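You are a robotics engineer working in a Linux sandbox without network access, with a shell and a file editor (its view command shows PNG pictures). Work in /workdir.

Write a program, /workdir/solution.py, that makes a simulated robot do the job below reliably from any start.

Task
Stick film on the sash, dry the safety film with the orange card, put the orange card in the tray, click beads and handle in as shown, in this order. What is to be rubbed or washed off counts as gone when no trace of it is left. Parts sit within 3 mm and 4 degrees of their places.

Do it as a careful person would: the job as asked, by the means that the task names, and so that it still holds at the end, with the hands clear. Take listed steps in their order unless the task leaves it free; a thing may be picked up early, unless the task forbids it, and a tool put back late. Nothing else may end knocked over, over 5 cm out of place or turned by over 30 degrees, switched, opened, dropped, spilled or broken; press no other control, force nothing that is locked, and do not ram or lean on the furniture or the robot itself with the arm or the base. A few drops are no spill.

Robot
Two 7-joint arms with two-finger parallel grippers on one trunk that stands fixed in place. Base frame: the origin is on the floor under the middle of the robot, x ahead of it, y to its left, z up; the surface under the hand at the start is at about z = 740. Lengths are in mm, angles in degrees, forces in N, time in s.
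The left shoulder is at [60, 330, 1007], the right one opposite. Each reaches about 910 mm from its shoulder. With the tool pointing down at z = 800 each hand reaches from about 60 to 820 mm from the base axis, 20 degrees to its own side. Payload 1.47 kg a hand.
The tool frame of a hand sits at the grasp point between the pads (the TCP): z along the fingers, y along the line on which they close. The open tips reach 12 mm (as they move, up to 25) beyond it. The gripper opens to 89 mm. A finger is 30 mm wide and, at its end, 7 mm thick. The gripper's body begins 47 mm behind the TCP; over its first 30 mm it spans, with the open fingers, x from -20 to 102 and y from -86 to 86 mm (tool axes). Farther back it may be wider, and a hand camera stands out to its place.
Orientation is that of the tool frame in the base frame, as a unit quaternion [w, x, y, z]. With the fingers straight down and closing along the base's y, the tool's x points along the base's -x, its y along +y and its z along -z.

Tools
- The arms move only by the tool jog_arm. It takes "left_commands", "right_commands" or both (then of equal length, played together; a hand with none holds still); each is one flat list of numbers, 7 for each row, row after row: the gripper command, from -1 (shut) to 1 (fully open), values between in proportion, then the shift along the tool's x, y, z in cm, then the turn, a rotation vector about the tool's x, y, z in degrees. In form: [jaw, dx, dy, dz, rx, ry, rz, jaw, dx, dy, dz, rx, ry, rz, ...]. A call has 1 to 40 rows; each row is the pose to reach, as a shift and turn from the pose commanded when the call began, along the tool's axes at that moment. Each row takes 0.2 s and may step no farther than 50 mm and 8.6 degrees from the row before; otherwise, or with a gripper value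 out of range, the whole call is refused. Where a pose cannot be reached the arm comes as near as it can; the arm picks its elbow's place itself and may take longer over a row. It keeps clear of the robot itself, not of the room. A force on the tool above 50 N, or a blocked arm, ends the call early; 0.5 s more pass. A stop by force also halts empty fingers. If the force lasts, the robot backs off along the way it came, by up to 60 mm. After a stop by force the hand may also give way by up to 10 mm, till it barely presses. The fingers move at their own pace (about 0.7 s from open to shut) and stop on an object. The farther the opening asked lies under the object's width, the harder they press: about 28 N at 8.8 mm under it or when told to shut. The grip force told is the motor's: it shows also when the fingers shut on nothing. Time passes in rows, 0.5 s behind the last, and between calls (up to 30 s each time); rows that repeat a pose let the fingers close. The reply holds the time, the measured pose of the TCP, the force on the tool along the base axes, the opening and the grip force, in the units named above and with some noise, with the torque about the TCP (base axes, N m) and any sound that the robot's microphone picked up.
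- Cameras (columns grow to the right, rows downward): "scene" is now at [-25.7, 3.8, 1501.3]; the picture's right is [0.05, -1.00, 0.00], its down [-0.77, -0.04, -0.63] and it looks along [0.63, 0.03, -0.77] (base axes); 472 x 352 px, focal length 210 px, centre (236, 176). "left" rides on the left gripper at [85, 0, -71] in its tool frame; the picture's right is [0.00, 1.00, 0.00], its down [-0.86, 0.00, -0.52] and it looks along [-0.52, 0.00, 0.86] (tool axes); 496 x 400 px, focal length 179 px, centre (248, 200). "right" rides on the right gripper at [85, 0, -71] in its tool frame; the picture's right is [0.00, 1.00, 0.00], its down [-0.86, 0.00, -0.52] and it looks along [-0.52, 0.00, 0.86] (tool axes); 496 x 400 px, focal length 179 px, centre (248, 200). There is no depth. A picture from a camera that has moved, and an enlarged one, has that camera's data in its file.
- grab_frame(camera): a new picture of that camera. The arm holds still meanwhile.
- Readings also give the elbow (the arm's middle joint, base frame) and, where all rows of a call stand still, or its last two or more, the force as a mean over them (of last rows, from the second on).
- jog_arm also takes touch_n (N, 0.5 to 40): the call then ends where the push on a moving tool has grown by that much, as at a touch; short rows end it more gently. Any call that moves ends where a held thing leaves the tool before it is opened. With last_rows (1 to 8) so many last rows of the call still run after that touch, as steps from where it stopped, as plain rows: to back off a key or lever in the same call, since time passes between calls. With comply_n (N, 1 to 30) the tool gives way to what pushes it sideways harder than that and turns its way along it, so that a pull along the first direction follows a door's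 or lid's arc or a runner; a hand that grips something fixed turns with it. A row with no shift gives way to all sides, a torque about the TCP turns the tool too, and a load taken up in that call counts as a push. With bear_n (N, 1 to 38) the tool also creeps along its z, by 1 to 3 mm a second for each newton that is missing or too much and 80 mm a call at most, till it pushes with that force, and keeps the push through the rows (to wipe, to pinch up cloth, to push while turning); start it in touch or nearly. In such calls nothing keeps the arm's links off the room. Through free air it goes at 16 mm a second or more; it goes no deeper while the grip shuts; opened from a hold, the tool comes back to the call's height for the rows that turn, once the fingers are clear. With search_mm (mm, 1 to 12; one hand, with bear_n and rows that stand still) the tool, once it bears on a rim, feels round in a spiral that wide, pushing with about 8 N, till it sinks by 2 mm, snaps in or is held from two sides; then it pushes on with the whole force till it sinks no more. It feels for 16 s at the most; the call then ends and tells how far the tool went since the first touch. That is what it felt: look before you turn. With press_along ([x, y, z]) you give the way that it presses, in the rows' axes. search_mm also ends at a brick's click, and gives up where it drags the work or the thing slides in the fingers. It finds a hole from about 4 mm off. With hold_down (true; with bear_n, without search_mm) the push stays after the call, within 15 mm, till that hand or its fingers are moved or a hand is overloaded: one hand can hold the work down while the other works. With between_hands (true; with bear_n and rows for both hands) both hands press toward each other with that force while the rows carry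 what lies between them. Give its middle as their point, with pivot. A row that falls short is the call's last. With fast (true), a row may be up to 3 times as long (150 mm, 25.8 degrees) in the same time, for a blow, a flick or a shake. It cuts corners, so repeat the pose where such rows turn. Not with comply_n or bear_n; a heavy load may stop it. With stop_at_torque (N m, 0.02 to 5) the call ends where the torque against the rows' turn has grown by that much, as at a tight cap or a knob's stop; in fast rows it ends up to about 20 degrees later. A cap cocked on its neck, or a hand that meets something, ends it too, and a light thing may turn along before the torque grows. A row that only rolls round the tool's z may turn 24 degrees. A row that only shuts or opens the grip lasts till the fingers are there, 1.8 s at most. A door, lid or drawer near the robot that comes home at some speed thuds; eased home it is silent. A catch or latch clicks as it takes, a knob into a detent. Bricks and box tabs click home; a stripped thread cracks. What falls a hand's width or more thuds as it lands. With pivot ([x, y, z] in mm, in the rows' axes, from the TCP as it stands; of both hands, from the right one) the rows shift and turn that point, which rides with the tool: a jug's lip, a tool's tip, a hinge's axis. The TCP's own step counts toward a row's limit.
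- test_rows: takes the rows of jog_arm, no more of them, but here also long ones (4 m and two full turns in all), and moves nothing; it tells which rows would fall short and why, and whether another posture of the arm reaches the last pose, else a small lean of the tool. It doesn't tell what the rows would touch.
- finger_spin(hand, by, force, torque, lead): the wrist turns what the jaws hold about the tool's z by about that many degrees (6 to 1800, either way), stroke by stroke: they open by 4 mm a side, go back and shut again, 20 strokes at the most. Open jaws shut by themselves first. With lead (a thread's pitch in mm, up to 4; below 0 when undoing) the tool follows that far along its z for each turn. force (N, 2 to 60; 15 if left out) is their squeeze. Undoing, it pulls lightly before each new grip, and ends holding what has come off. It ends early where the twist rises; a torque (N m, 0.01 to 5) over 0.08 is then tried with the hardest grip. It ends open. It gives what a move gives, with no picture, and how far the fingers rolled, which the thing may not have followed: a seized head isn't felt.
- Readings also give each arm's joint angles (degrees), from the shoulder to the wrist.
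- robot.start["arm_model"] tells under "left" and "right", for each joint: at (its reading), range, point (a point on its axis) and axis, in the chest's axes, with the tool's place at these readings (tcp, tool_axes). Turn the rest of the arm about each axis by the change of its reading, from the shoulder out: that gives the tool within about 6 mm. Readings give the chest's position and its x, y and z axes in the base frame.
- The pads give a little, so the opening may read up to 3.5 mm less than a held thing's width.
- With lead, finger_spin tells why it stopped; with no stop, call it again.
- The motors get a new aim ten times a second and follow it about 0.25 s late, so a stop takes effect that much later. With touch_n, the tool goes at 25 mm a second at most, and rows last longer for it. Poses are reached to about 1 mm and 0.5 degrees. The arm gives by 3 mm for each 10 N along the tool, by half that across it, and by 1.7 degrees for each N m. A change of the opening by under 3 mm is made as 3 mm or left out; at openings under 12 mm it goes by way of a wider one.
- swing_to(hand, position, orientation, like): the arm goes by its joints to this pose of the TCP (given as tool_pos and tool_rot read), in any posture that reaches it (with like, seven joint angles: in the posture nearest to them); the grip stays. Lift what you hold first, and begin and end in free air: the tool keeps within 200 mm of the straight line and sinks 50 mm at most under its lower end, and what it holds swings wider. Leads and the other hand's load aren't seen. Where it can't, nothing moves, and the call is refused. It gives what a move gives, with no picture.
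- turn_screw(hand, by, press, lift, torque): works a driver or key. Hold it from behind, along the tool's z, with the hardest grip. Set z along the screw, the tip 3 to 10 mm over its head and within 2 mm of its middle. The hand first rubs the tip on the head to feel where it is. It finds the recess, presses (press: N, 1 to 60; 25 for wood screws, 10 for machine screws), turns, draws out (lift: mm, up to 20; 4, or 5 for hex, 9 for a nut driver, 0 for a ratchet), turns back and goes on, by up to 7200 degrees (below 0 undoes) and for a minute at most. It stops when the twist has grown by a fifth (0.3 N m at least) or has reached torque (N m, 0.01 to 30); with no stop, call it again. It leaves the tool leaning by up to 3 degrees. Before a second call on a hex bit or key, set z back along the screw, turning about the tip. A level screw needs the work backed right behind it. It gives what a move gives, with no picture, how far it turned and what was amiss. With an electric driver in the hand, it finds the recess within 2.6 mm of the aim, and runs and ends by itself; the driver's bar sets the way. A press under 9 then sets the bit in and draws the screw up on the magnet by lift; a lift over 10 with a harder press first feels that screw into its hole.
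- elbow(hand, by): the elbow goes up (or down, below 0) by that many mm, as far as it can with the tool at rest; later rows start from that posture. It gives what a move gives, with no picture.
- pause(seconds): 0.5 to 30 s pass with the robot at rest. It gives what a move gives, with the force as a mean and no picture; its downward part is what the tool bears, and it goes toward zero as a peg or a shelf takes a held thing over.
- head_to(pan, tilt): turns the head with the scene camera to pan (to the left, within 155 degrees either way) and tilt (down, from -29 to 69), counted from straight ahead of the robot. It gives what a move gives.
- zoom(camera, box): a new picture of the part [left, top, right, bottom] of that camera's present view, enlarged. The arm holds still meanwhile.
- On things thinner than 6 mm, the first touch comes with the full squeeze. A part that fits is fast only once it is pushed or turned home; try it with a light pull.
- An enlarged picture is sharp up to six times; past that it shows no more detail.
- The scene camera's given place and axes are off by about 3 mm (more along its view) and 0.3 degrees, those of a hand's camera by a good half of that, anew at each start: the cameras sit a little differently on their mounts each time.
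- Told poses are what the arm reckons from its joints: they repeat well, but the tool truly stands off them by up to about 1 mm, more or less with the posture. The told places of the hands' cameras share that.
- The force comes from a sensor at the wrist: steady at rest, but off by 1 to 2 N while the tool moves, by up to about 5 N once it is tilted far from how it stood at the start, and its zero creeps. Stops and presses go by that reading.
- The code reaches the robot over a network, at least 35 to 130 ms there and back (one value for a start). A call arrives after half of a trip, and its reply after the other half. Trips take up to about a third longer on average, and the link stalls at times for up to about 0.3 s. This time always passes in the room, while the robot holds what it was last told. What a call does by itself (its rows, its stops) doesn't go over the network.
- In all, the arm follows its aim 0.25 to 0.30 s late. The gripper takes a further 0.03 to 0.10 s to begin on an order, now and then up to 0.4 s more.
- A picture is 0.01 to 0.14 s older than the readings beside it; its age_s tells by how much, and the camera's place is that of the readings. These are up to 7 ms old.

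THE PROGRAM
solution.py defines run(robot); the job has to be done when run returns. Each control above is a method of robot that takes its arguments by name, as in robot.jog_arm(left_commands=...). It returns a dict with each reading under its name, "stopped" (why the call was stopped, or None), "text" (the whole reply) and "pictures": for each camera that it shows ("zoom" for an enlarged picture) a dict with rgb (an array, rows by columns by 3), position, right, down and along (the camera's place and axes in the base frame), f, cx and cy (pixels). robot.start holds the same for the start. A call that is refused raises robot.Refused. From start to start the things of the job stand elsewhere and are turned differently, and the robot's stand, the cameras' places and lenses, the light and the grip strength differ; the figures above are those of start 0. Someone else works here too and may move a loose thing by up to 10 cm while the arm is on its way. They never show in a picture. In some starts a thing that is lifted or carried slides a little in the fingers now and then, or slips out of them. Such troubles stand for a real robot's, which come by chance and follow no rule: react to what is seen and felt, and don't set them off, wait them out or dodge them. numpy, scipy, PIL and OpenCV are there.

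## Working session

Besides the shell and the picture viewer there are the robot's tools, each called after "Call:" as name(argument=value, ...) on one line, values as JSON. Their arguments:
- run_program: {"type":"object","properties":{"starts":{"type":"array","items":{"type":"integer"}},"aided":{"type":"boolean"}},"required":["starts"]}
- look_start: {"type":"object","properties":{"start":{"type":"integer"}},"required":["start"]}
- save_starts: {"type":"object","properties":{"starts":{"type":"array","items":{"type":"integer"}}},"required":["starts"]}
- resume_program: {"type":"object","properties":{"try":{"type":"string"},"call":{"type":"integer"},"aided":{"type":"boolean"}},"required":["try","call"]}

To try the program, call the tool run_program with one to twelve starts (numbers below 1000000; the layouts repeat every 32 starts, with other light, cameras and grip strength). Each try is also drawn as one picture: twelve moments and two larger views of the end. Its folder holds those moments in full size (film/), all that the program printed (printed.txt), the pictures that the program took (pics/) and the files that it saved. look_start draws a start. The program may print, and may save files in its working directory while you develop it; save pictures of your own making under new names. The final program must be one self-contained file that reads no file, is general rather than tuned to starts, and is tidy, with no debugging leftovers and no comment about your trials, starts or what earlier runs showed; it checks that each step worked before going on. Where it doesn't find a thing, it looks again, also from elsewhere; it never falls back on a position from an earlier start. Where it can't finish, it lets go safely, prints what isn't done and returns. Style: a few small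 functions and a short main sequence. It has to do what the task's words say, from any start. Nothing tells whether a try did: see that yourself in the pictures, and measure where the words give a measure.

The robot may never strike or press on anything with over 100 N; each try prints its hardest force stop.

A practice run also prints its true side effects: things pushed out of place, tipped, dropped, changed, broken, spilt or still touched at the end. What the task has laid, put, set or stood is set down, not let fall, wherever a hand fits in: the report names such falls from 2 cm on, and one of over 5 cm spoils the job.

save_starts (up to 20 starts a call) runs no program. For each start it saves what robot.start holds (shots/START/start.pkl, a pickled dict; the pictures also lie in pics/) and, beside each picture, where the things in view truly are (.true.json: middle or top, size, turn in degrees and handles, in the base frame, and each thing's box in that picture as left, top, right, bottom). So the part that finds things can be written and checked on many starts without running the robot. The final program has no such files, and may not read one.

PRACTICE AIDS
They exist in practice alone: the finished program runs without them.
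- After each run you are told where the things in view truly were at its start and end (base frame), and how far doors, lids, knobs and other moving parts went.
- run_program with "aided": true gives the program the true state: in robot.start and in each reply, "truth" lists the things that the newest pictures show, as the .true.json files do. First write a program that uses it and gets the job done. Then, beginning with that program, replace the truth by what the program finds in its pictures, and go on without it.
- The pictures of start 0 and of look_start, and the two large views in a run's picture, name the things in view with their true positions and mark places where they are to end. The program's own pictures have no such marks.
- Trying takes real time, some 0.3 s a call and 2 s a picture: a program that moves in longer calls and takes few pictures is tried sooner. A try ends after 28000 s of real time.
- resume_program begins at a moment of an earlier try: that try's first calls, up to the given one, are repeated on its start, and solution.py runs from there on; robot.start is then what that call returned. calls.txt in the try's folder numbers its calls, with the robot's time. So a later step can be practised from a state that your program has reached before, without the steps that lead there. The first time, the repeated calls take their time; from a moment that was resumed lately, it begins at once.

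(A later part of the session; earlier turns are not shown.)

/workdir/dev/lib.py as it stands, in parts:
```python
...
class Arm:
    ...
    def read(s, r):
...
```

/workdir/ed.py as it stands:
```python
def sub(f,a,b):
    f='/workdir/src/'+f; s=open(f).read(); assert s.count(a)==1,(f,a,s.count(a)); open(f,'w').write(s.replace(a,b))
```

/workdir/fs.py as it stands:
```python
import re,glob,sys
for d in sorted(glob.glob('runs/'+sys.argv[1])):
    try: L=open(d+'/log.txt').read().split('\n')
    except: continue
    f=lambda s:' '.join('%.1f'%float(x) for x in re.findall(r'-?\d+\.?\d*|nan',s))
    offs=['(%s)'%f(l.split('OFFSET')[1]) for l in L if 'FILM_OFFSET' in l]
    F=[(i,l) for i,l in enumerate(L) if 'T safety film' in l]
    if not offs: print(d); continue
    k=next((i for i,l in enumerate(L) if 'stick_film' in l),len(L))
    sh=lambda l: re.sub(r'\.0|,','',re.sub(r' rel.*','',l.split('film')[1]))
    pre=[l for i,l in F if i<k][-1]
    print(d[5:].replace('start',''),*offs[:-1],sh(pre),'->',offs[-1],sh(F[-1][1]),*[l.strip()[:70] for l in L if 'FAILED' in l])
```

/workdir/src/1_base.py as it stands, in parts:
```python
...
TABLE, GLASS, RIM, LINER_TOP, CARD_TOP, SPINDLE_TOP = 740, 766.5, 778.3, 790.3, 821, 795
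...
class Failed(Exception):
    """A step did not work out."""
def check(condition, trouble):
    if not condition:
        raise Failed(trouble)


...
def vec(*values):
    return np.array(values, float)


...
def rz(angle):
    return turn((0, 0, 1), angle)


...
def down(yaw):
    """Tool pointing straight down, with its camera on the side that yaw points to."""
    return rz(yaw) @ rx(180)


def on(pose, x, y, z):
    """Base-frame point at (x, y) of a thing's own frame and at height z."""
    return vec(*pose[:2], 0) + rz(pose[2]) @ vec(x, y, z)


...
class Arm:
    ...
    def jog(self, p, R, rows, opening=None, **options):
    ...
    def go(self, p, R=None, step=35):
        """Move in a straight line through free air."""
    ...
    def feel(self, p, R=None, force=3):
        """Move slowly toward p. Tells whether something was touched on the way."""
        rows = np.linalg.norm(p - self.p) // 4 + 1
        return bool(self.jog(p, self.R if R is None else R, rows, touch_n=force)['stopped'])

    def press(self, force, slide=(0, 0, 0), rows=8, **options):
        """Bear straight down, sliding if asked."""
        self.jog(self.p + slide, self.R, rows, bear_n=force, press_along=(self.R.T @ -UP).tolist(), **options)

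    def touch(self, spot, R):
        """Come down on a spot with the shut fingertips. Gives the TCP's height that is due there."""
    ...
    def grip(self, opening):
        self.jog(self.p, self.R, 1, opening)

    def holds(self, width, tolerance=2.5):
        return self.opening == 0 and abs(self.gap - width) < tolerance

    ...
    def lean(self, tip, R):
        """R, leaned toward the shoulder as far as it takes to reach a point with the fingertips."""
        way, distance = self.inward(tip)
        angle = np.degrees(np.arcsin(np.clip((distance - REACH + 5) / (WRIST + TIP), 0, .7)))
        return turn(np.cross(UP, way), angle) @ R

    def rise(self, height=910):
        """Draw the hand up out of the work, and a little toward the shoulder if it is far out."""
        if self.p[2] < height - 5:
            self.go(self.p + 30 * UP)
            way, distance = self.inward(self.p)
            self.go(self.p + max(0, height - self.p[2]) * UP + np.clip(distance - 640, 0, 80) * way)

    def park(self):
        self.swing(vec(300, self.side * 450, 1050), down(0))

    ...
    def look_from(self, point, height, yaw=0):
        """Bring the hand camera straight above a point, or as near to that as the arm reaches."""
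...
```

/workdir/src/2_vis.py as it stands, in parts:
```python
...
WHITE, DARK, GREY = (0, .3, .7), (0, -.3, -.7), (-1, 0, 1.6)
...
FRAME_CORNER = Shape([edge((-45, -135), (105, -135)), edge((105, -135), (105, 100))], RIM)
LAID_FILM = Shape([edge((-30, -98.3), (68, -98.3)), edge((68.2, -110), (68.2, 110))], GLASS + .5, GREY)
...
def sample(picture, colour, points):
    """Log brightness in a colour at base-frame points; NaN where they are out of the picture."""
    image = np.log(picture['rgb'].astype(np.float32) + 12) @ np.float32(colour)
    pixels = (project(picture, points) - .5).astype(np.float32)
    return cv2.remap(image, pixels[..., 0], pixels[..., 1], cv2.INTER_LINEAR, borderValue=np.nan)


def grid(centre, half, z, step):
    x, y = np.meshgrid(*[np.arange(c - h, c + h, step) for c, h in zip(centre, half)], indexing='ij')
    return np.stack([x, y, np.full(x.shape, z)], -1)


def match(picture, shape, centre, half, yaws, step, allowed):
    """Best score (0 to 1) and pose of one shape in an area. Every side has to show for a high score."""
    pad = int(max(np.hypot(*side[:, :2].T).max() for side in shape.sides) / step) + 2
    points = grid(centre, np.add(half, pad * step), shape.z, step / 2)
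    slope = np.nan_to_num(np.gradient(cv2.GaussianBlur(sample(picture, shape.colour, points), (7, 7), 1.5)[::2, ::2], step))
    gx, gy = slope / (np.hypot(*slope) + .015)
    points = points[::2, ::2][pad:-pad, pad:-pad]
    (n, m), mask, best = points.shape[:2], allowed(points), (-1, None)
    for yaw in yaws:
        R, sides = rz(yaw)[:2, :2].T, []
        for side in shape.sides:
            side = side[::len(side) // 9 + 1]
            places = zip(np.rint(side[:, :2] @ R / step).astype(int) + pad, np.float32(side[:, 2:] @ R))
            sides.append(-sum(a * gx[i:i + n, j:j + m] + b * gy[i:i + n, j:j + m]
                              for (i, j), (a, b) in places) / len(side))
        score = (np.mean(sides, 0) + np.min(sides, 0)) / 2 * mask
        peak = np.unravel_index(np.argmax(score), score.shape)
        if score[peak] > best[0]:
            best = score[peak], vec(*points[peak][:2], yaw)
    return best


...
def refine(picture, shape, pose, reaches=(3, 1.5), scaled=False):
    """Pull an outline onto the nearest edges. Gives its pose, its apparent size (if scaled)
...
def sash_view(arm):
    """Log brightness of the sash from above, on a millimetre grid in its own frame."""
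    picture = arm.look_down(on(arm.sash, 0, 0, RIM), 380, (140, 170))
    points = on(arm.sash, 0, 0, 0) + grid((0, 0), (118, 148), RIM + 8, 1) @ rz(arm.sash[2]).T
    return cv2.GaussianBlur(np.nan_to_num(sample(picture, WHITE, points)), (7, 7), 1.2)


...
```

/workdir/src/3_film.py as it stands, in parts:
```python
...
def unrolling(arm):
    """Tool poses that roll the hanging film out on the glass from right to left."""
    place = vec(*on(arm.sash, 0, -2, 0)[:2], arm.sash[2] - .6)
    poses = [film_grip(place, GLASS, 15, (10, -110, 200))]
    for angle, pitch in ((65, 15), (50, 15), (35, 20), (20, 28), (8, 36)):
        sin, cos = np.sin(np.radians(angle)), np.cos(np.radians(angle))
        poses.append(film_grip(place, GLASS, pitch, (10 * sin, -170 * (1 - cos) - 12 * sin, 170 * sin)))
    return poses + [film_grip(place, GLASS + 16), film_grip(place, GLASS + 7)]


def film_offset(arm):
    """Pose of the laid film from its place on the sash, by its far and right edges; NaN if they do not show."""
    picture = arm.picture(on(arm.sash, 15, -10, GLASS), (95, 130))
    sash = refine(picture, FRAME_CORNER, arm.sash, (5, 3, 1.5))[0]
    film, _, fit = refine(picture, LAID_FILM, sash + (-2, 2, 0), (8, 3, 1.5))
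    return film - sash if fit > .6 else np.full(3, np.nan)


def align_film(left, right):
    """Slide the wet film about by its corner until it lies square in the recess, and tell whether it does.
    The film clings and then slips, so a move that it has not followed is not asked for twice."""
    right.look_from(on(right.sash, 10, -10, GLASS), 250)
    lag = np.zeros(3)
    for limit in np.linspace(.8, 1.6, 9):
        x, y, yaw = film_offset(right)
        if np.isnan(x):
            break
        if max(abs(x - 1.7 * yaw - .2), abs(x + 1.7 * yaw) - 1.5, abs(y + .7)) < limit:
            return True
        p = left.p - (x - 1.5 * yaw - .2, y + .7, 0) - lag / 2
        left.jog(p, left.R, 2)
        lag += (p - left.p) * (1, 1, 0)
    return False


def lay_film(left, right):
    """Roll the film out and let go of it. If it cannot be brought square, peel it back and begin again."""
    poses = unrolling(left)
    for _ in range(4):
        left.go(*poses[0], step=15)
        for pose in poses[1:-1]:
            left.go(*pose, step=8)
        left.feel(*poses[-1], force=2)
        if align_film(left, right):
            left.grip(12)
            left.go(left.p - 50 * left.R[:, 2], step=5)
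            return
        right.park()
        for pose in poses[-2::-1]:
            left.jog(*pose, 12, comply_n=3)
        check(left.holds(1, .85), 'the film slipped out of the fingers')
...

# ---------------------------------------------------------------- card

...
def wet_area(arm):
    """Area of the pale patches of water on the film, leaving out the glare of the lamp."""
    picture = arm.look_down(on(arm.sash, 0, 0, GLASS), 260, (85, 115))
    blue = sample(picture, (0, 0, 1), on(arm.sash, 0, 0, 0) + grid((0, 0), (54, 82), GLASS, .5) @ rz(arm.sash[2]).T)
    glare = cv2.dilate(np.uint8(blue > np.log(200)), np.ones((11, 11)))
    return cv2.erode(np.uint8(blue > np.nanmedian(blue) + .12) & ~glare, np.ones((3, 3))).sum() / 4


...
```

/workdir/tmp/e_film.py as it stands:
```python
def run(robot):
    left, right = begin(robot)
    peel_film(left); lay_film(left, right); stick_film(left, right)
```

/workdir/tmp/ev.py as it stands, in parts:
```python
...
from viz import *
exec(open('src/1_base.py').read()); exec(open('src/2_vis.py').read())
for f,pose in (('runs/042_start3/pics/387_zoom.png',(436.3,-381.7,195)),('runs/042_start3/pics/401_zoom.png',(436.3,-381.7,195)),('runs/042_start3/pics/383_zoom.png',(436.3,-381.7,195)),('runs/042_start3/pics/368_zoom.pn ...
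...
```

```bash
cd /workdir; python3 - <<'E'
from ed import sub
sub('2_vis.py', '''def match(picture''', '''def sash_grid(sash, half, z, step):
    return on(sash, 0, 0, 0) + grid((0, 0), half, z, step) @ rz(sash[2]).T


def match(picture''')
sub('2_vis.py', """    points = on(arm.sash, 0, 0, 0) + grid((0, 0), (118, 148), RIM + 8, 1) @ rz(arm.sash[2]).T
""", """    points = sash_grid(arm.sash, (118, 148), RIM + 8, 1)
""")
sub('3_film.py', "on(arm.sash, 0, 0, 0) + grid((0, 0), (54, 82), GLASS, .5) @ rz(arm.sash[2]).T)", "sash_grid(arm.sash, (54, 82), GLASS, .5))")
s=open('src/3_film.py').read()
a=s.index('def film_offset'); b=s.index('# ---------------------------------------------------------------- card')
s=s[:a]+'''def film_offset(arm):
    """Pose of the laid film from its place on the sash, by its far and right edges.
    NaN if these do not show, or if some of the dark pane is bare outside the corner that the left hand holds."""
    picture = arm.picture(on(arm.sash, 15, -10, GLASS), (95, 130))
    sash = refine(picture, FRAME_CORNER, arm.sash, (5, 3, 1.5))[0]
    film, _, fit = refine(picture, LAID_FILM, sash + (-2, 2, 0), (8, 3, 1.5))
    pane = cv2.blur(sample(picture, WHITE, sash_grid(sash, (55, 85), GLASS, 1)), (9, 9))
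    pane[:38, 115:] = np.nan
    return film - sash if fit > .6 and np.nanmin(pane) > np.nanmedian(pane) - .42 else np.full(3, np.nan)


def align_film(left, right):
    """Slide the wet film about by its corner until all of it will fall inside the recess, and tell whether
    it will. The film clings and then slips, so a move that it has not followed is not asked for twice."""
    right.look_from(on(right.sash, 10, -10, GLASS), 250)
    lag = np.zeros(3)
    for limit in np.linspace(.8, 1.5, 7):
        x, y, yaw = film_offset(right)
        if np.isnan(x):
            break
        if max(1.7 * yaw - x, y + 1.2 * abs(yaw)) < limit and max(abs(x) + 1.7 * abs(yaw), -y) < 2.2:
            return True
        p = left.p - (x - 1.5 * yaw - .4, y + .8, 0) - lag / 2
        left.jog(p, left.R, 2)
        lag += (p - left.p) * (1, 1, 0)
    return False


def lay_film(left, right):
    """Roll the film out. If it cannot be brought square, peel it back and begin again."""
    poses = unrolling(left)
    for _ in range(5):
        left.go(*poses[0], step=15)
        for pose in poses[1:-1]:
            left.go(*pose, step=8)
        left.feel(*poses[-1], force=2)
        if align_film(left, right):
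            return
        right.park()
        for pose in poses[-2::-1]:
            left.jog(*pose, 12, comply_n=3)
        check(left.holds(1, .85), 'the film slipped out of the fingers')
    raise Failed('the film will not lie square in the recess')


def press_film(arm, x, y):
    """Press a spot of the film onto the glass with the shut fingertips, and leave them on it."""
    spot = on(arm.sash, x, y, GLASS)
    level = arm.touch(spot, arm.lean(spot, down(arm.sash[2])))
    arm.press(7, rows=6)
    check(arm.p[2] < level + 4, 'the film does not lie flat')


def stick_film(left, right):
    """The right hand sticks the right half of the film down and holds it while the left hand lets go.
    Only then does the left half lie without waves, and can be stuck too."""
    if left.opening == 0:
        press_film(right, 45, -73)
        press_film(right, 45, -35)
        left.grip(12)
        left.go(left.p - 50 * left.R[:, 2], step=5)
        left.rise(940)
        left.go(left.p + (0, max(0, right.sash[1] + 250 - left.p[1]), 0))
        left.park()
    for x, y in ((45, 73), (-45, 73), (-45, -73)):
        press_film(right, x, y)
    right.look_from(on(right.sash, 10, -10, GLASS), 250)
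    check(np.hypot(*film_offset(right)[:2]) < 3, 'the film is not in its place')
    right.park()


'''+s[b:]
s=s.replace("vec(*on(arm.sash, 0, -2, 0)[:2], arm.sash[2] - .6)","vec(*on(arm.sash, -.2, -1.9, 0)[:2], arm.sash[2] - .4)")
open('src/3_film.py','w').write(s)
E
sed -i "s/k=next((i for i,l in enumerate(L) if 'stick_film' in l),len(L))/k=next((i for i,l in enumerate(L) if 'stick_film\/park' in l),len(L))/" fs.py
./exp.sh < tmp/e_film.py
```

```text
(no output)
```

Call:
run_program(starts=[32,104,108,109,110,111,36,37,38,39,40,41], aided=true)

```text
start 32: the program ran to its end; ended at 140 s after 87 calls; force stops 0; side effects: none; picture: runs/061_start32/film.png
truly, at the start (base frame, mm): safety film middle [644.0, 210.0, 790.0], turned -90.0 degrees; orange card middle [463.0, 135.0, 785.0], turned -90.0 degrees; tray top [512.0, 312.0, 744.0], turned -102.0 degrees; long bead middle [779.0, -457.0, 745.0], turned -91.0 degrees; short bead middle [423.0, -88.0, 745.0], turned -173.0 degrees; long bead middle [735.0, -357.0, 745.0], turned -88.0 degrees; short bead middle [438.0, -338.0, 745.0], turned 168.0 degrees; sash handle middle [617.0, -383.0, 749.0], turned 42.0 degrees; drip tray middle [512.0, 312.0, 751.0], turned -102.0 degrees; small sash middle [590.0, -100.0, 773.0], turned -90.0 degrees
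truly, at the end (base frame, mm): safety film middle [590.0, -101.0, 767.0], turned -90.0 degrees; orange card middle [463.0, 135.0, 785.0], turned -90.0 degrees; tray top [512.0, 312.0, 744.0], turned -102.0 degrees; long bead middle [779.0, -457.0, 745.0], turned -91.0 degrees; short bead middle [423.0, -88.0, 745.0], turned -173.0 degrees; long bead middle [735.0, -357.0, 745.0], turned -88.0 degrees; short bead middle [438.0, -338.0, 745.0], turned 168.0 degrees; sash handle middle [617.0, -383.0, 749.0], turned 42.0 degrees; drip tray middle [512.0, 312.0, 751.0], turned -102.0 degrees

start 104: the program ran to its end; ended at 155 s after 87 calls; force stops 0; side effects: none; picture: runs/061_start104/film.png
truly, at the start (base frame, mm): safety film middle [694.0, 210.0, 790.0], turned -90.0 degrees; orange card middle [513.0, 135.0, 785.0], turned -90.0 degrees; tray top [546.0, 328.0, 744.0], turned -84.0 degrees; long bead middle [562.0, -286.0, 745.0], turned 0.0 degrees; short bead middle [687.0, -490.0, 745.0], turned 42.0 degrees; long bead middle [818.0, -237.0, 745.0], turned -82.0 degrees; short bead middle [509.0, -393.0, 745.0], turned -65.0 degrees; sash handle middle [864.0, -429.0, 749.0], turned 79.0 degrees; small sash middle [640.0, -100.0, 773.0], turned -90.0 degrees; drip tray middle [546.0, 328.0, 751.0], turned -84.0 degrees
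truly, at the end (base frame, mm): safety film middle [639.0, -100.0, 767.0], turned -90.0 degrees; orange card middle [513.0, 135.0, 785.0], turned -90.0 degrees; tray top [546.0, 328.0, 744.0], turned -84.0 degrees; long bead middle [562.0, -286.0, 745.0], turned 0.0 degrees; short bead middle [687.0, -490.0, 745.0], turned 42.0 degrees; long bead middle [818.0, -237.0, 745.0], turned -82.0 degrees; short bead middle [509.0, -393.0, 745.0], turned -65.0 degrees; sash handle middle [864.0, -429.0, 749.0], turned 79.0 degrees; drip tray middle [546.0, 328.0, 751.0], turned -84.0 degrees

start 108: the program ran to its end; ended at 141 s after 89 calls; force stops 0; side effects: none; picture: runs/061_start108/film.png
truly, at the start (base frame, mm): safety film middle [644.0, 260.0, 790.0], turned -90.0 degrees; orange card middle [463.0, 185.0, 785.0], turned -90.0 degrees; tray top [481.0, 383.0, 744.0], turned -68.0 degrees; long bead middle [562.0, -332.0, 745.0], turned -170.0 degrees; short bead middle [532.0, -257.0, 745.0], turned 103.0 degrees; long bead middle [793.0, -402.0, 745.0], turned -11.0 degrees; short bead middle [444.0, -158.0, 745.0], turned 180.0 degrees; sash handle middle [624.0, -424.0, 749.0], turned -171.0 degrees; small sash middle [590.0, -50.0, 773.0], turned -90.0 degrees; drip tray middle [481.0, 383.0, 751.0], turned -68.0 degrees; sash leaflet middle [841.0, -88.0, 873.0], turned -99.0 degrees
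truly, at the end (base frame, mm): safety film middle [592.0, -48.0, 767.0], turned -90.0 degrees; orange card middle [463.0, 185.0, 785.0], turned -90.0 degrees; tray top [481.0, 383.0, 744.0], turned -68.0 degrees; long bead middle [562.0, -332.0, 745.0], turned -170.0 degrees; short bead middle [532.0, -257.0, 745.0], turned 103.0 degrees; long bead middle [793.0, -402.0, 745.0], turned -11.0 degrees; short bead middle [444.0, -158.0, 745.0], turned 180.0 degrees; sash handle middle [624.0, -424.0, 749.0], turned -171.0 degrees; drip tray middle [481.0, 383.0, 751.0], turned -68.0 degrees

start 109: the program ran to its end; ended at 144 s after 86 calls; force stops 0; side effects: none; picture: runs/061_start109/film.png
truly, at the start (base frame, mm): safety film middle [694.0, 160.0, 790.0], turned -90.0 degrees; orange card middle [513.0, 85.0, 785.0], turned -90.0 degrees; tray top [557.0, 251.0, 744.0], turned -72.0 degrees; long bead middle [723.0, -474.0, 750.0], turned -93.0 degrees; short bead middle [579.0, -467.0, 745.0], turned 177.0 degrees; long bead middle [821.0, -228.0, 745.0], turned 75.0 degrees; short bead middle [491.0, -496.0, 745.0], turned 106.0 degrees; sash handle middle [647.0, -413.0, 749.0], turned -119.0 degrees; drip tray middle [557.0, 251.0, 751.0], turned -72.0 degrees; small sash middle [640.0, -150.0, 773.0], turned -90.0 degrees
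truly, at the end (base frame, mm): safety film middle [641.0, -150.0, 767.0], turned -90.0 degrees; orange card middle [513.0, 85.0, 785.0], turned -90.0 degrees; tray top [557.0, 251.0, 744.0], turned -72.0 degrees; long bead middle [723.0, -474.0, 750.0], turned -93.0 degrees; short bead middle [579.0, -467.0, 745.0], turned 177.0 degrees; long bead middle [821.0, -228.0, 745.0], turned 75.0 degrees; short bead middle [491.0, -496.0, 745.0], turned 106.0 degrees; sash handle middle [647.0, -413.0, 749.0], turned -119.0 degrees; drip tray middle [557.0, 251.0, 751.0], turned -72.0 degrees

start 110: the program ran to its end; ended at 147 s after 87 calls; force stops 0; side effects: none; picture: runs/061_start110/film.png
truly, at the start (base frame, mm): safety film middle [644.0, 210.0, 790.0], turned -90.0 degrees; orange card middle [463.0, 135.0, 785.0], turned -90.0 degrees; tray top [512.0, 303.0, 744.0], turned -71.0 degrees; long bead middle [523.0, -483.0, 745.0], turned 153.0 degrees; short bead middle [721.0, -379.0, 745.0], turned 139.0 degrees; long bead middle [810.0, -322.0, 745.0], turned -85.0 degrees; short bead middle [441.0, -155.0, 745.0], turned -4.0 degrees; sash handle middle [512.0, -385.0, 749.0], turned -180.0 degrees; drip tray middle [512.0, 303.0, 751.0], turned -71.0 degrees
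truly, at the end (base frame, mm): safety film middle [590.0, -101.0, 767.0], turned -91.0 degrees; orange card middle [463.0, 135.0, 785.0], turned -90.0 degrees; tray top [512.0, 303.0, 744.0], turned -71.0 degrees; long bead middle [523.0, -483.0, 745.0], turned 153.0 degrees; short bead middle [721.0, -379.0, 745.0], turned 139.0 degrees; long bead middle [810.0, -322.0, 745.0], turned -85.0 degrees; short bead middle [441.0, -155.0, 745.0], turned -4.0 degrees; sash handle middle [512.0, -385.0, 749.0], turned -180.0 degrees; drip tray middle [512.0, 303.0, 751.0], turned -71.0 degrees

start 111: the program ran to its end; ended at 150 s after 87 calls; force stops 0; side effects: none; picture: runs/061_start111/film.png
truly, at the start (base frame, mm): safety film middle [694.0, 160.0, 790.0], turned -90.0 degrees; orange card middle [513.0, 85.0, 785.0], turned -90.0 degrees; tray top [552.0, 271.0, 744.0], turned -64.0 degrees; long bead middle [533.0, -589.0, 745.0], turned -143.0 degrees; short bead middle [481.0, -401.0, 745.0], turned 155.0 degrees; long bead middle [641.0, -377.0, 745.0], turned 154.0 degrees; short bead middle [768.0, -577.0, 745.0], turned -152.0 degrees; sash handle middle [654.0, -474.0, 749.0], turned -160.0 degrees
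truly, at the end (base frame, mm): safety film middle [640.0, -150.0, 767.0], turned -91.0 degrees; orange card middle [513.0, 85.0, 785.0], turned -90.0 degrees; tray top [552.0, 271.0, 744.0], turned -64.0 degrees; long bead middle [533.0, -589.0, 745.0], turned -143.0 degrees; short bead middle [481.0, -401.0, 745.0], turned 155.0 degrees; long bead middle [641.0, -377.0, 745.0], turned 154.0 degrees; short bead middle [768.0, -577.0, 745.0], turned -152.0 degrees; sash handle middle [654.0, -474.0, 749.0], turned -160.0 degrees; drip tray middle [552.0, 271.0, 751.0], turned -64.0 degrees

start 36: the program ran to its end; ended at 141 s after 87 calls; force stops 0; side effects: none; picture: runs/061_start36/film.png
truly, at the start (base frame, mm): safety film middle [644.0, 260.0, 790.0], turned -90.0 degrees; orange card middle [463.0, 185.0, 785.0], turned -90.0 degrees; tray top [508.0, 372.0, 744.0], turned -115.0 degrees; long bead middle [442.0, -283.0, 745.0], turned 100.0 degrees; short bead middle [421.0, -56.0, 745.0], turned 6.0 degrees; long bead middle [756.0, -291.0, 745.0], turned 71.0 degrees; short bead middle [577.0, -354.0, 745.0], turned 85.0 degrees; sash handle middle [598.0, -428.0, 749.0], turned -153.0 degrees; small sash middle [590.0, -50.0, 773.0], turned -90.0 degrees; drip tray middle [508.0, 372.0, 751.0], turned -115.0 degrees
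truly, at the end (base frame, mm): safety film middle [590.0, -50.0, 767.0], turned -90.0 degrees; orange card middle [463.0, 185.0, 785.0], turned -90.0 degrees; tray top [508.0, 372.0, 744.0], turned -115.0 degrees; long bead middle [442.0, -283.0, 745.0], turned 100.0 degrees; short bead middle [421.0, -56.0, 745.0], turned 6.0 degrees; long bead middle [756.0, -291.0, 745.0], turned 71.0 degrees; short bead middle [577.0, -354.0, 745.0], turned 85.0 degrees; sash handle middle [598.0, -428.0, 749.0], turned -153.0 degrees; drip tray middle [508.0, 372.0, 751.0], turned -115.0 degrees

start 37: the program ran to its end; ended at 146 s after 93 calls; force stops 0; side effects: none; picture: runs/061_start37/film.png
truly, at the start (base frame, mm): safety film middle [594.0, 260.0, 790.0], turned -90.0 degrees; orange card middle [413.0, 185.0, 785.0], turned -90.0 degrees; tray top [455.0, 372.0, 744.0], turned -56.0 degrees; long bead middle [481.0, -505.0, 745.0], turned -166.0 degrees; short bead middle [396.0, -396.0, 745.0], turned 137.0 degrees; long bead middle [758.0, -382.0, 745.0], turned -26.0 degrees; short bead middle [533.0, -356.0, 745.0], turned 79.0 degrees; sash handle middle [625.0, -327.0, 749.0], turned -94.0 degrees; small sash middle [540.0, -50.0, 773.0], turned -90.0 degrees; drip tray middle [455.0, 372.0, 751.0], turned -56.0 degrees
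truly, at the end (base frame, mm): safety film middle [541.0, -49.0, 767.0], turned -91.0 degrees; orange card middle [413.0, 185.0, 785.0], turned -90.0 degrees; tray top [455.0, 372.0, 744.0], turned -56.0 degrees; long bead middle [481.0, -505.0, 745.0], turned -166.0 degrees; short bead middle [396.0, -396.0, 745.0], turned 137.0 degrees; long bead middle [758.0, -382.0, 745.0], turned -26.0 degrees; short bead middle [533.0, -356.0, 745.0], turned 79.0 degrees; sash handle middle [625.0, -327.0, 749.0], turned -94.0 degrees; drip tray middle [455.0, 372.0, 751.0], turned -56.0 degrees

start 38: the program ran to its end; ended at 164 s after 98 calls; force stops 0; side effects: sash tipped; sash film is still touched; picture: runs/061_start38/film.png
truly, at the start (base frame, mm): safety film middle [644.0, 310.0, 790.0], turned -90.0 degrees; orange card middle [463.0, 235.0, 785.0], turned -90.0 degrees; tray top [524.0, 433.0, 744.0], turned -84.0 degrees; long bead middle [557.0, -244.0, 745.0], turned 159.0 degrees; short bead middle [626.0, -430.0, 745.0], turned 71.0 degrees; long bead middle [698.0, -353.0, 745.0], turned -170.0 degrees; short bead middle [759.0, -135.0, 745.0], turned 174.0 degrees; sash handle middle [437.0, 2.0, 749.0], turned -76.0 degrees; small sash middle [590.0, 0.0, 773.0], turned -90.0 degrees; drip tray middle [524.0, 433.0, 751.0], turned -84.0 degrees
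truly, at the end (base frame, mm): safety film middle [600.0, -67.0, 953.0], turned -175.0 degrees; orange card middle [463.0, 235.0, 785.0], turned -90.0 degrees; tray top [524.0, 433.0, 744.0], turned -84.0 degrees; long bead middle [557.0, -244.0, 745.0], turned 159.0 degrees; short bead middle [626.0, -430.0, 745.0], turned 71.0 degrees; long bead middle [698.0, -353.0, 745.0], turned -170.0 degrees; short bead middle [759.0, -135.0, 745.0], turned 174.0 degrees; sash handle middle [437.0, 2.0, 749.0], turned -76.0 degrees; small sash middle [583.0, -75.0, 907.0], turned -57.0 degrees; sash leaflet middle [918.0, 7.0, 873.0], turned -91.0 degrees
GAVE UP the film slipped out of the fingers

start 39: the program ran to its end; ended at 142 s after 86 calls; force stops 0; side effects: none; picture: runs/061_start39/film.png
truly, at the start (base frame, mm): safety film middle [594.0, 210.0, 790.0], turned -90.0 degrees; orange card middle [413.0, 135.0, 785.0], turned -90.0 degrees; tray top [410.0, 277.0, 744.0], turned -96.0 degrees; long bead middle [643.0, -398.0, 745.0], turned 114.0 degrees; short bead middle [472.0, -369.0, 745.0], turned 89.0 degrees; long bead middle [486.0, -530.0, 745.0], turned 65.0 degrees; short bead middle [588.0, -273.0, 745.0], turned -93.0 degrees; sash handle middle [787.0, -368.0, 749.0], turned 175.0 degrees; drip tray middle [410.0, 277.0, 751.0], turned -96.0 degrees; small sash middle [540.0, -100.0, 773.0], turned -90.0 degrees
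truly, at the end (base frame, mm): safety film middle [539.0, -101.0, 767.0], turned -90.0 degrees; orange card middle [413.0, 135.0, 785.0], turned -90.0 degrees; tray top [410.0, 277.0, 744.0], turned -96.0 degrees; long bead middle [643.0, -398.0, 745.0], turned 114.0 degrees; short bead middle [472.0, -369.0, 745.0], turned 89.0 degrees; long bead middle [486.0, -530.0, 745.0], turned 65.0 degrees; short bead middle [588.0, -273.0, 745.0], turned -93.0 degrees; sash handle middle [787.0, -368.0, 749.0], turned 175.0 degrees; drip tray middle [410.0, 277.0, 751.0], turned -96.0 degrees

start 40: the program ran to its end; ended at 146 s after 86 calls; force stops 0; side effects: none; picture: runs/061_start40/film.png
truly, at the start (base frame, mm): safety film middle [694.0, 210.0, 790.0], turned -90.0 degrees; orange card middle [513.0, 135.0, 785.0], turned -90.0 degrees; tray top [546.0, 328.0, 744.0], turned -84.0 degrees; long bead middle [562.0, -286.0, 745.0], turned 0.0 degrees; short bead middle [687.0, -490.0, 745.0], turned 42.0 degrees; long bead middle [818.0, -237.0, 745.0], turned -82.0 degrees; short bead middle [509.0, -393.0, 745.0], turned -65.0 degrees; sash handle middle [864.0, -429.0, 749.0], turned 79.0 degrees
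truly, at the end (base frame, mm): safety film middle [640.0, -100.0, 767.0], turned -90.0 degrees; orange card middle [513.0, 135.0, 785.0], turned -90.0 degrees; tray top [546.0, 328.0, 744.0], turned -84.0 degrees; long bead middle [562.0, -286.0, 745.0], turned 0.0 degrees; short bead middle [687.0, -490.0, 745.0], turned 42.0 degrees; long bead middle [818.0, -237.0, 745.0], turned -82.0 degrees; short bead middle [509.0, -393.0, 745.0], turned -65.0 degrees; sash handle middle [864.0, -429.0, 749.0], turned 79.0 degrees; drip tray middle [546.0, 328.0, 751.0], turned -84.0 degrees

start 41: the program ran to its end; ended at 139 s after 87 calls; force stops 0; side effects: none; picture: runs/061_start41/film.png
truly, at the start (base frame, mm): safety film middle [694.0, 310.0, 790.0], turned -90.0 degrees; orange card middle [513.0, 235.0, 785.0], turned -90.0 degrees; tray top [521.0, 414.0, 744.0], turned -103.0 degrees; long bead middle [559.0, -447.0, 745.0], turned -78.0 degrees; short bead middle [798.0, -334.0, 745.0], turned -170.0 degrees; long bead middle [674.0, -205.0, 745.0], turned -175.0 degrees; short bead middle [705.0, -311.0, 745.0], turned -143.0 degrees; sash handle middle [479.0, -225.0, 749.0], turned -102.0 degrees; drip tray middle [521.0, 414.0, 751.0], turned -103.0 degrees
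truly, at the end (base frame, mm): safety film middle [640.0, 1.0, 767.0], turned -90.0 degrees; orange card middle [513.0, 235.0, 785.0], turned -90.0 degrees; tray top [521.0, 414.0, 744.0], turned -103.0 degrees; long bead middle [559.0, -447.0, 745.0], turned -78.0 degrees; short bead middle [798.0, -334.0, 745.0], turned -170.0 degrees; long bead middle [674.0, -205.0, 745.0], turned -175.0 degrees; short bead middle [705.0, -311.0, 745.0], turned -143.0 degrees; sash handle middle [479.0, -225.0, 749.0], turned -102.0 degrees; drip tray middle [521.0, 414.0, 751.0], turned -103.0 degrees
```

```bash
cd /workdir; python3 fs.py '061*'
```

```text
061_104 (-0.8 -1.2 -0.6)  (639 -101 768) -90 3 (766 770) -> (-0.5 -0.9 -0.4)  (639 -100 767) -90 0 (766 767)
061_108 (0.5 -2.2 0.5) (1.5 -1.1 -0.1)  (592 -49 768) -90 5 (766 770) -> (2.2 0.9 -0.0)  (592 -48 767) -90 0 (766 768)
061_109 (1.2 -1.6 0.1)  (641 -151 768) -90 3 (766 769) -> (1.4 -0.6 -0.3)  (641 -150 767) -90 0 (766 767)
061_110 (0.5 -1.4 -0.6)  (590 -101 768) -91 3 (766 769) -> (0.5 -1.2 -0.6)  (590 -101 767) -91 0 (766 767)
061_111 (0.2 -0.6 -0.9)  (640 -150 768) -91 2 (766 769) -> (0.3 -0.3 -0.8)  (640 -150 767) -91 0 (766 767)
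061_32 (-0.3 -1.5 -0.3)  (590 -101 768) -90 2 (766 769) -> (0.0 -0.9 -0.2)  (590 -101 767) -90 0 (766 767)
061_36 (0.4 -0.6 -0.4)  (590 -50 768) -90 2 (766 769) -> (0.7 -0.1 -0.4)  (590 -50 767) -90 0 (766 767)
061_37 (-0.5 1.0 -0.4) (-0.4 1.0 -0.4) (-0.3 0.9 -0.4) (-0.1 0.8 -0.4) (-0.1 0.7 -0.4)  (541 -50 769) -91 5 (766 771) -> (0.7 0.6 -0.8)  (541 -49 767) -91 0 (766 767)
061_38 (1.1 1.0 1.9) (1.2 0.9 1.6) (1.5 0.9 1.3) (1.5 0.9 1.3) (1.5 0.9 1.3) (1.5 0.8 1.4) (1.7 -1.7 1.0) (0.8 1.0 0.5) (0.9 1.0 0.4) (0.8 1.0 0.5) (0.8 0.9 0.6) (0.9 1.0 0.6) (0.8 0.9 0.6)  (600 -67 953) -174 89 (899 1008) -> (0.9 1.0 0.6)  (600 -67 953) -174 89 (899 1008) FAILED the film slipped out of the fingers
061_39 (-0.6 -1.5 -0.3)  (539 -101 769) -90 4 (766 771) -> (-0.4 -1.0 -0.2)  (539 -101 767) -90 0 (766 767)
061_40 (-0.2 -0.6 -0.2)  (640 -100 768) -90 2 (766 769) -> (-0.1 -0.1 -0.1)  (640 -100 767) -90 0 (766 767)
061_41 (0.3 -0.1 0.4)  (640 1 768) -90 5 (766 770) -> (1.1 0.7 -0.1)  (640 1 767) -90 0 (766 767)
```

```bash
cd /workdir; ls; cat src/3_film.py
```

```text
__pycache__
build.sh
cl.sh
dev
ds.py
ed.py
exp.sh
fl.sh
fs.py
last.sh
lg.sh
mk.sh
mont.py
off.py
pics
pics.py
rs.sh
runs
shots
slips.py
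solution.py
src
start0
t1.py
t2.py
tmp
viz.py
# ---------------------------------------------------------------- film

def film_grip(pose, z, pitch=40, offset=(0, 0, 0)):
    """Tool pose that holds the turned-up near left corner of a film lying at a pose and height."""
    tip = on(pose, -39.6, 69, z + 14.1) + rz(pose[2]) @ offset
    R = rz(pose[2]) @ ry(pitch - 90) @ down(90)
    return tip - TIP * R[:, 2], R


def find_film(arm):
    rough, _ = survey(arm, 'film', [LINER], range(-30, 31, 2))
    liner, picture = inspect(arm, 'film', LINER, rough, (105, 130))
    return refine(picture, FILM, vec(*on(liner, -16, 0, 0)[:2], liner[2]), (1.5, 1))[0]


def peel_film(arm):
    """Pinch the overhanging corner of the film and ease it off its liner."""
    film = find_film(arm)
    p, R = film_grip(film, LINER_TOP, offset=(-2, 0, -20))
    arm.grip(36)
    arm.swing(p - 50 * R[:, 2] + 80 * UP, R)
    arm.go(p - 35 * R[:, 2], R)
    arm.go(p, R, step=10)
    arm.go(*film_grip(film, LINER_TOP), step=5)
    arm.go(*film_grip(film, LINER_TOP))
    arm.grip(0)
    check(arm.holds(1, .85), 'the film is not between the fingers')
    check(not arm.jog(arm.p + 30 * UP, arm.R, 40, comply_n=1.5)['stopped'], 'the film does not come off its liner')
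    arm.go(*film_grip(film, LINER_TOP, offset=(0, -50, 110)), step=6)
    arm.go(*film_grip(film, LINER_TOP, 15, (5, -82, 186)), step=15)
    check(arm.holds(1, .85), 'the film slipped out of the fingers')


def unrolling(arm):
    """Tool poses that roll the hanging film out on the glass from right to left."""
    place = vec(*on(arm.sash, -.2, -1.9, 0)[:2], arm.sash[2] - .4)
    poses = [film_grip(place, GLASS, 15, (10, -110, 200))]
    for angle, pitch in ((65, 15), (50, 15), (35, 20), (20, 28), (8, 36)):
        sin, cos = np.sin(np.radians(angle)), np.cos(np.radians(angle))
        poses.append(film_grip(place, GLASS, pitch, (10 * sin, -170 * (1 - cos) - 12 * sin, 170 * sin)))
    return poses + [film_grip(place, GLASS + 16), film_grip(place, GLASS + 7)]


def film_offset(arm):
    """Pose of the laid film from its place on the sash, by its far and right edges.
    NaN if these do not show, or if some of the dark pane is bare outside the corner that the left hand holds."""
    picture = arm.picture(on(arm.sash, 15, -10, GLASS), (95, 130))
    sash = refine(picture, FRAME_CORNER, arm.sash, (5, 3, 1.5))[0]
    film, _, fit = refine(picture, LAID_FILM, sash + (-2, 2, 0), (8, 3, 1.5))
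    pane = cv2.blur(sample(picture, WHITE, sash_grid(sash, (55, 85), GLASS, 1)), (9, 9))
    pane[:38, 115:] = np.nan
    return film - sash if fit > .6 and np.nanmin(pane) > np.nanmedian(pane) - .42 else np.full(3, np.nan)


def align_film(left, right):
    """Slide the wet film about by its corner until all of it will fall inside the recess, and tell whether
    it will. The film clings and then slips, so a move that it has not followed is not asked for twice."""
    right.look_from(on(right.sash, 10, -10, GLASS), 250)
    lag = np.zeros(3)
    for limit in np.linspace(.8, 1.5, 7):
        x, y, yaw = film_offset(right)
        if np.isnan(x):
            break
        if max(1.7 * yaw - x, y + 1.2 * abs(yaw)) < limit and max(abs(x) + 1.7 * abs(yaw), -y) < 2.2:
            return True
        p = left.p - (x - 1.5 * yaw - .4, y + .8, 0) - lag / 2
        left.jog(p, left.R, 2)
        lag += (p - left.p) * (1, 1, 0)
    return False


def lay_film(left, right):
    """Roll the film out. If it cannot be brought square, peel it back and begin again."""
    poses = unrolling(left)
    for _ in range(5):
        left.go(*poses[0], step=15)
        for pose in poses[1:-1]:
            left.go(*pose, step=8)
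        left.feel(*poses[-1], force=2)
        if align_film(left, right):
            return
        right.park()
        for pose in poses[-2::-1]:
            left.jog(*pose, 12, comply_n=3)
        check(left.holds(1, .85), 'the film slipped out of the fingers')
    raise Failed('the film will not lie square in the recess')


def press_film(arm, x, y):
    """Press a spot of the film onto the glass with the shut fingertips, and leave them on it."""
    spot = on(arm.sash, x, y, GLASS)
    level = arm.touch(spot, arm.lean(spot, down(arm.sash[2])))
    arm.press(7, rows=6)
    check(arm.p[2] < level + 4, 'the film does not lie flat')


def stick_film(left, right):
    """The right hand sticks the right half of the film down and holds it while the left hand lets go.
    Only then does the left half lie without waves, and can be stuck too."""
    if left.opening == 0:
        press_film(right, 45, -73)
        press_film(right, 45, -35)
        left.grip(12)
        left.go(left.p - 50 * left.R[:, 2], step=5)
        left.rise(940)
        left.go(left.p + (0, max(0, right.sash[1] + 250 - left.p[1]), 0))
        left.park()
    for x, y in ((45, 73), (-45, 73), (-45, -73)):
        press_film(right, x, y)
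    right.look_from(on(right.sash, 10, -10, GLASS), 250)
    check(np.hypot(*film_offset(right)[:2]) < 3, 'the film is not in its place')
    right.park()


# ---------------------------------------------------------------- card

def take_card(arm):
    if arm.holds(CARD_WIDTH):
        return
    rough, _ = survey(arm, 'card holder', [HOLDER], range(-30, 31, 2))
    card, _ = inspect(arm, 'card', CARD, rough, (50, 85))
    p, R = on(card, 0, 0, CARD_TOP - 3), rz(card[2]) @ ry(5) @ down(90)
    arm.grip(30)
    arm.swing(p - 110 * R[:, 2], R)
    arm.go(p - 35 * R[:, 2], R)
    check(not arm.feel(p, R), 'the fingers met something on their way to the card')
    arm.take('card', CARD_WIDTH)
    arm.picked_at = p, R
    arm.go(p - 110 * R[:, 2], R, step=15)


def wipe(arm, force):
    """Draw the card's edge over the whole film in overlapping strokes."""
    start = on(arm.sash, 15, -90, GLASS)
    lean = next((angle for angle in range(25, 45) if arm.inward(
        start + (WRIST + CARD_EDGE) * rx(-angle) @ UP)[1] < REACH), 45)
    R = rz(arm.sash[2]) @ rx(-lean) @ down(0)
    arm.swing(start + 100 * UP - CARD_EDGE * R[:, 2] + (0, 60, 0), R)
    for x in (15, -15):
        p = on(arm.sash, x, -90, GLASS) - CARD_EDGE * R[:, 2]
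        arm.go(p + 25 * UP, R)
        check(arm.feel(p - 15 * UP, R) and arm.holds(CARD_WIDTH), 'the card did not meet the film')
        arm.press(force, rz(arm.sash[2]) @ vec(0, 170, 0), rows=22)
        arm.go(arm.p + 30 * UP)
    arm.rise(960)


def wet_area(arm):
    """Area of the pale patches of water on the film, leaving out the glare of the lamp."""
    picture = arm.look_down(on(arm.sash, 0, 0, GLASS), 260, (85, 115))
    blue = sample(picture, (0, 0, 1), sash_grid(arm.sash, (54, 82), GLASS, .5))
    glare = cv2.dilate(np.uint8(blue > np.log(200)), np.ones((11, 11)))
    return cv2.erode(np.uint8(blue > np.nanmedian(blue) + .12) & ~glare, np.ones((3, 3))).sum() / 4


def dry_film(arm):
    take_card(arm)
    for force in (6, 10, 14):
        wipe(arm, force)
        if wet_area(arm) < 5:
            return
    raise Failed('the film is still wet')


def stow_card(arm):
    """Stand the card's edge in the tray and let its top down on the lower finger."""
    def slanted(pitch):
        return rz(tray[2]) @ rx(pitch - 90) @ down(0)

    take_card(arm)
    tray, _ = survey(arm, 'tray', [TRAY], range(-90, 90, 3))
    tray, _ = inspect(arm, 'tray', TRAY, tray, (110, 110))
    R = slanted(42)
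    p = on(tray, 0, -45, TABLE + 4) - CARD_EDGE * R[:, 2]
    arm.swing(p + 120 * UP, R)
    arm.go(p + 45 * UP, R)
    seen, _ = search(arm.picture(on(tray, 0, 0, TRAY.z), (90, 90)), [TRAY], tray, (20, 20), tray[2] + np.arange(-8, 9))
    check(seen is not None and np.abs(seen - tray).max() < 7.5, 'the tray is no longer where it was seen')
    check(arm.feel(p - 12 * UP, R, force=2), 'the card did not meet the tray')
    arm.grip(26)
    for pitch, y, height in ((50, 5, 17), (60, 18, 10), (65, 28, 7), (65, 36, 7)):
        R = slanted(pitch)
        arm.go(on(tray, 0, y, TABLE + 4 + height) + R @ vec(0, 13, -22), R, step=4)
    picture = arm.look_down(on(tray, 0, 0, TRAY.z), 230, (110, 110))
    card, _ = search(picture, [LAID_CARD], tray, (35, 35), range(0, 180, 3))
    check(card is not None, 'the card does not lie in the tray')
    arm.park()
```

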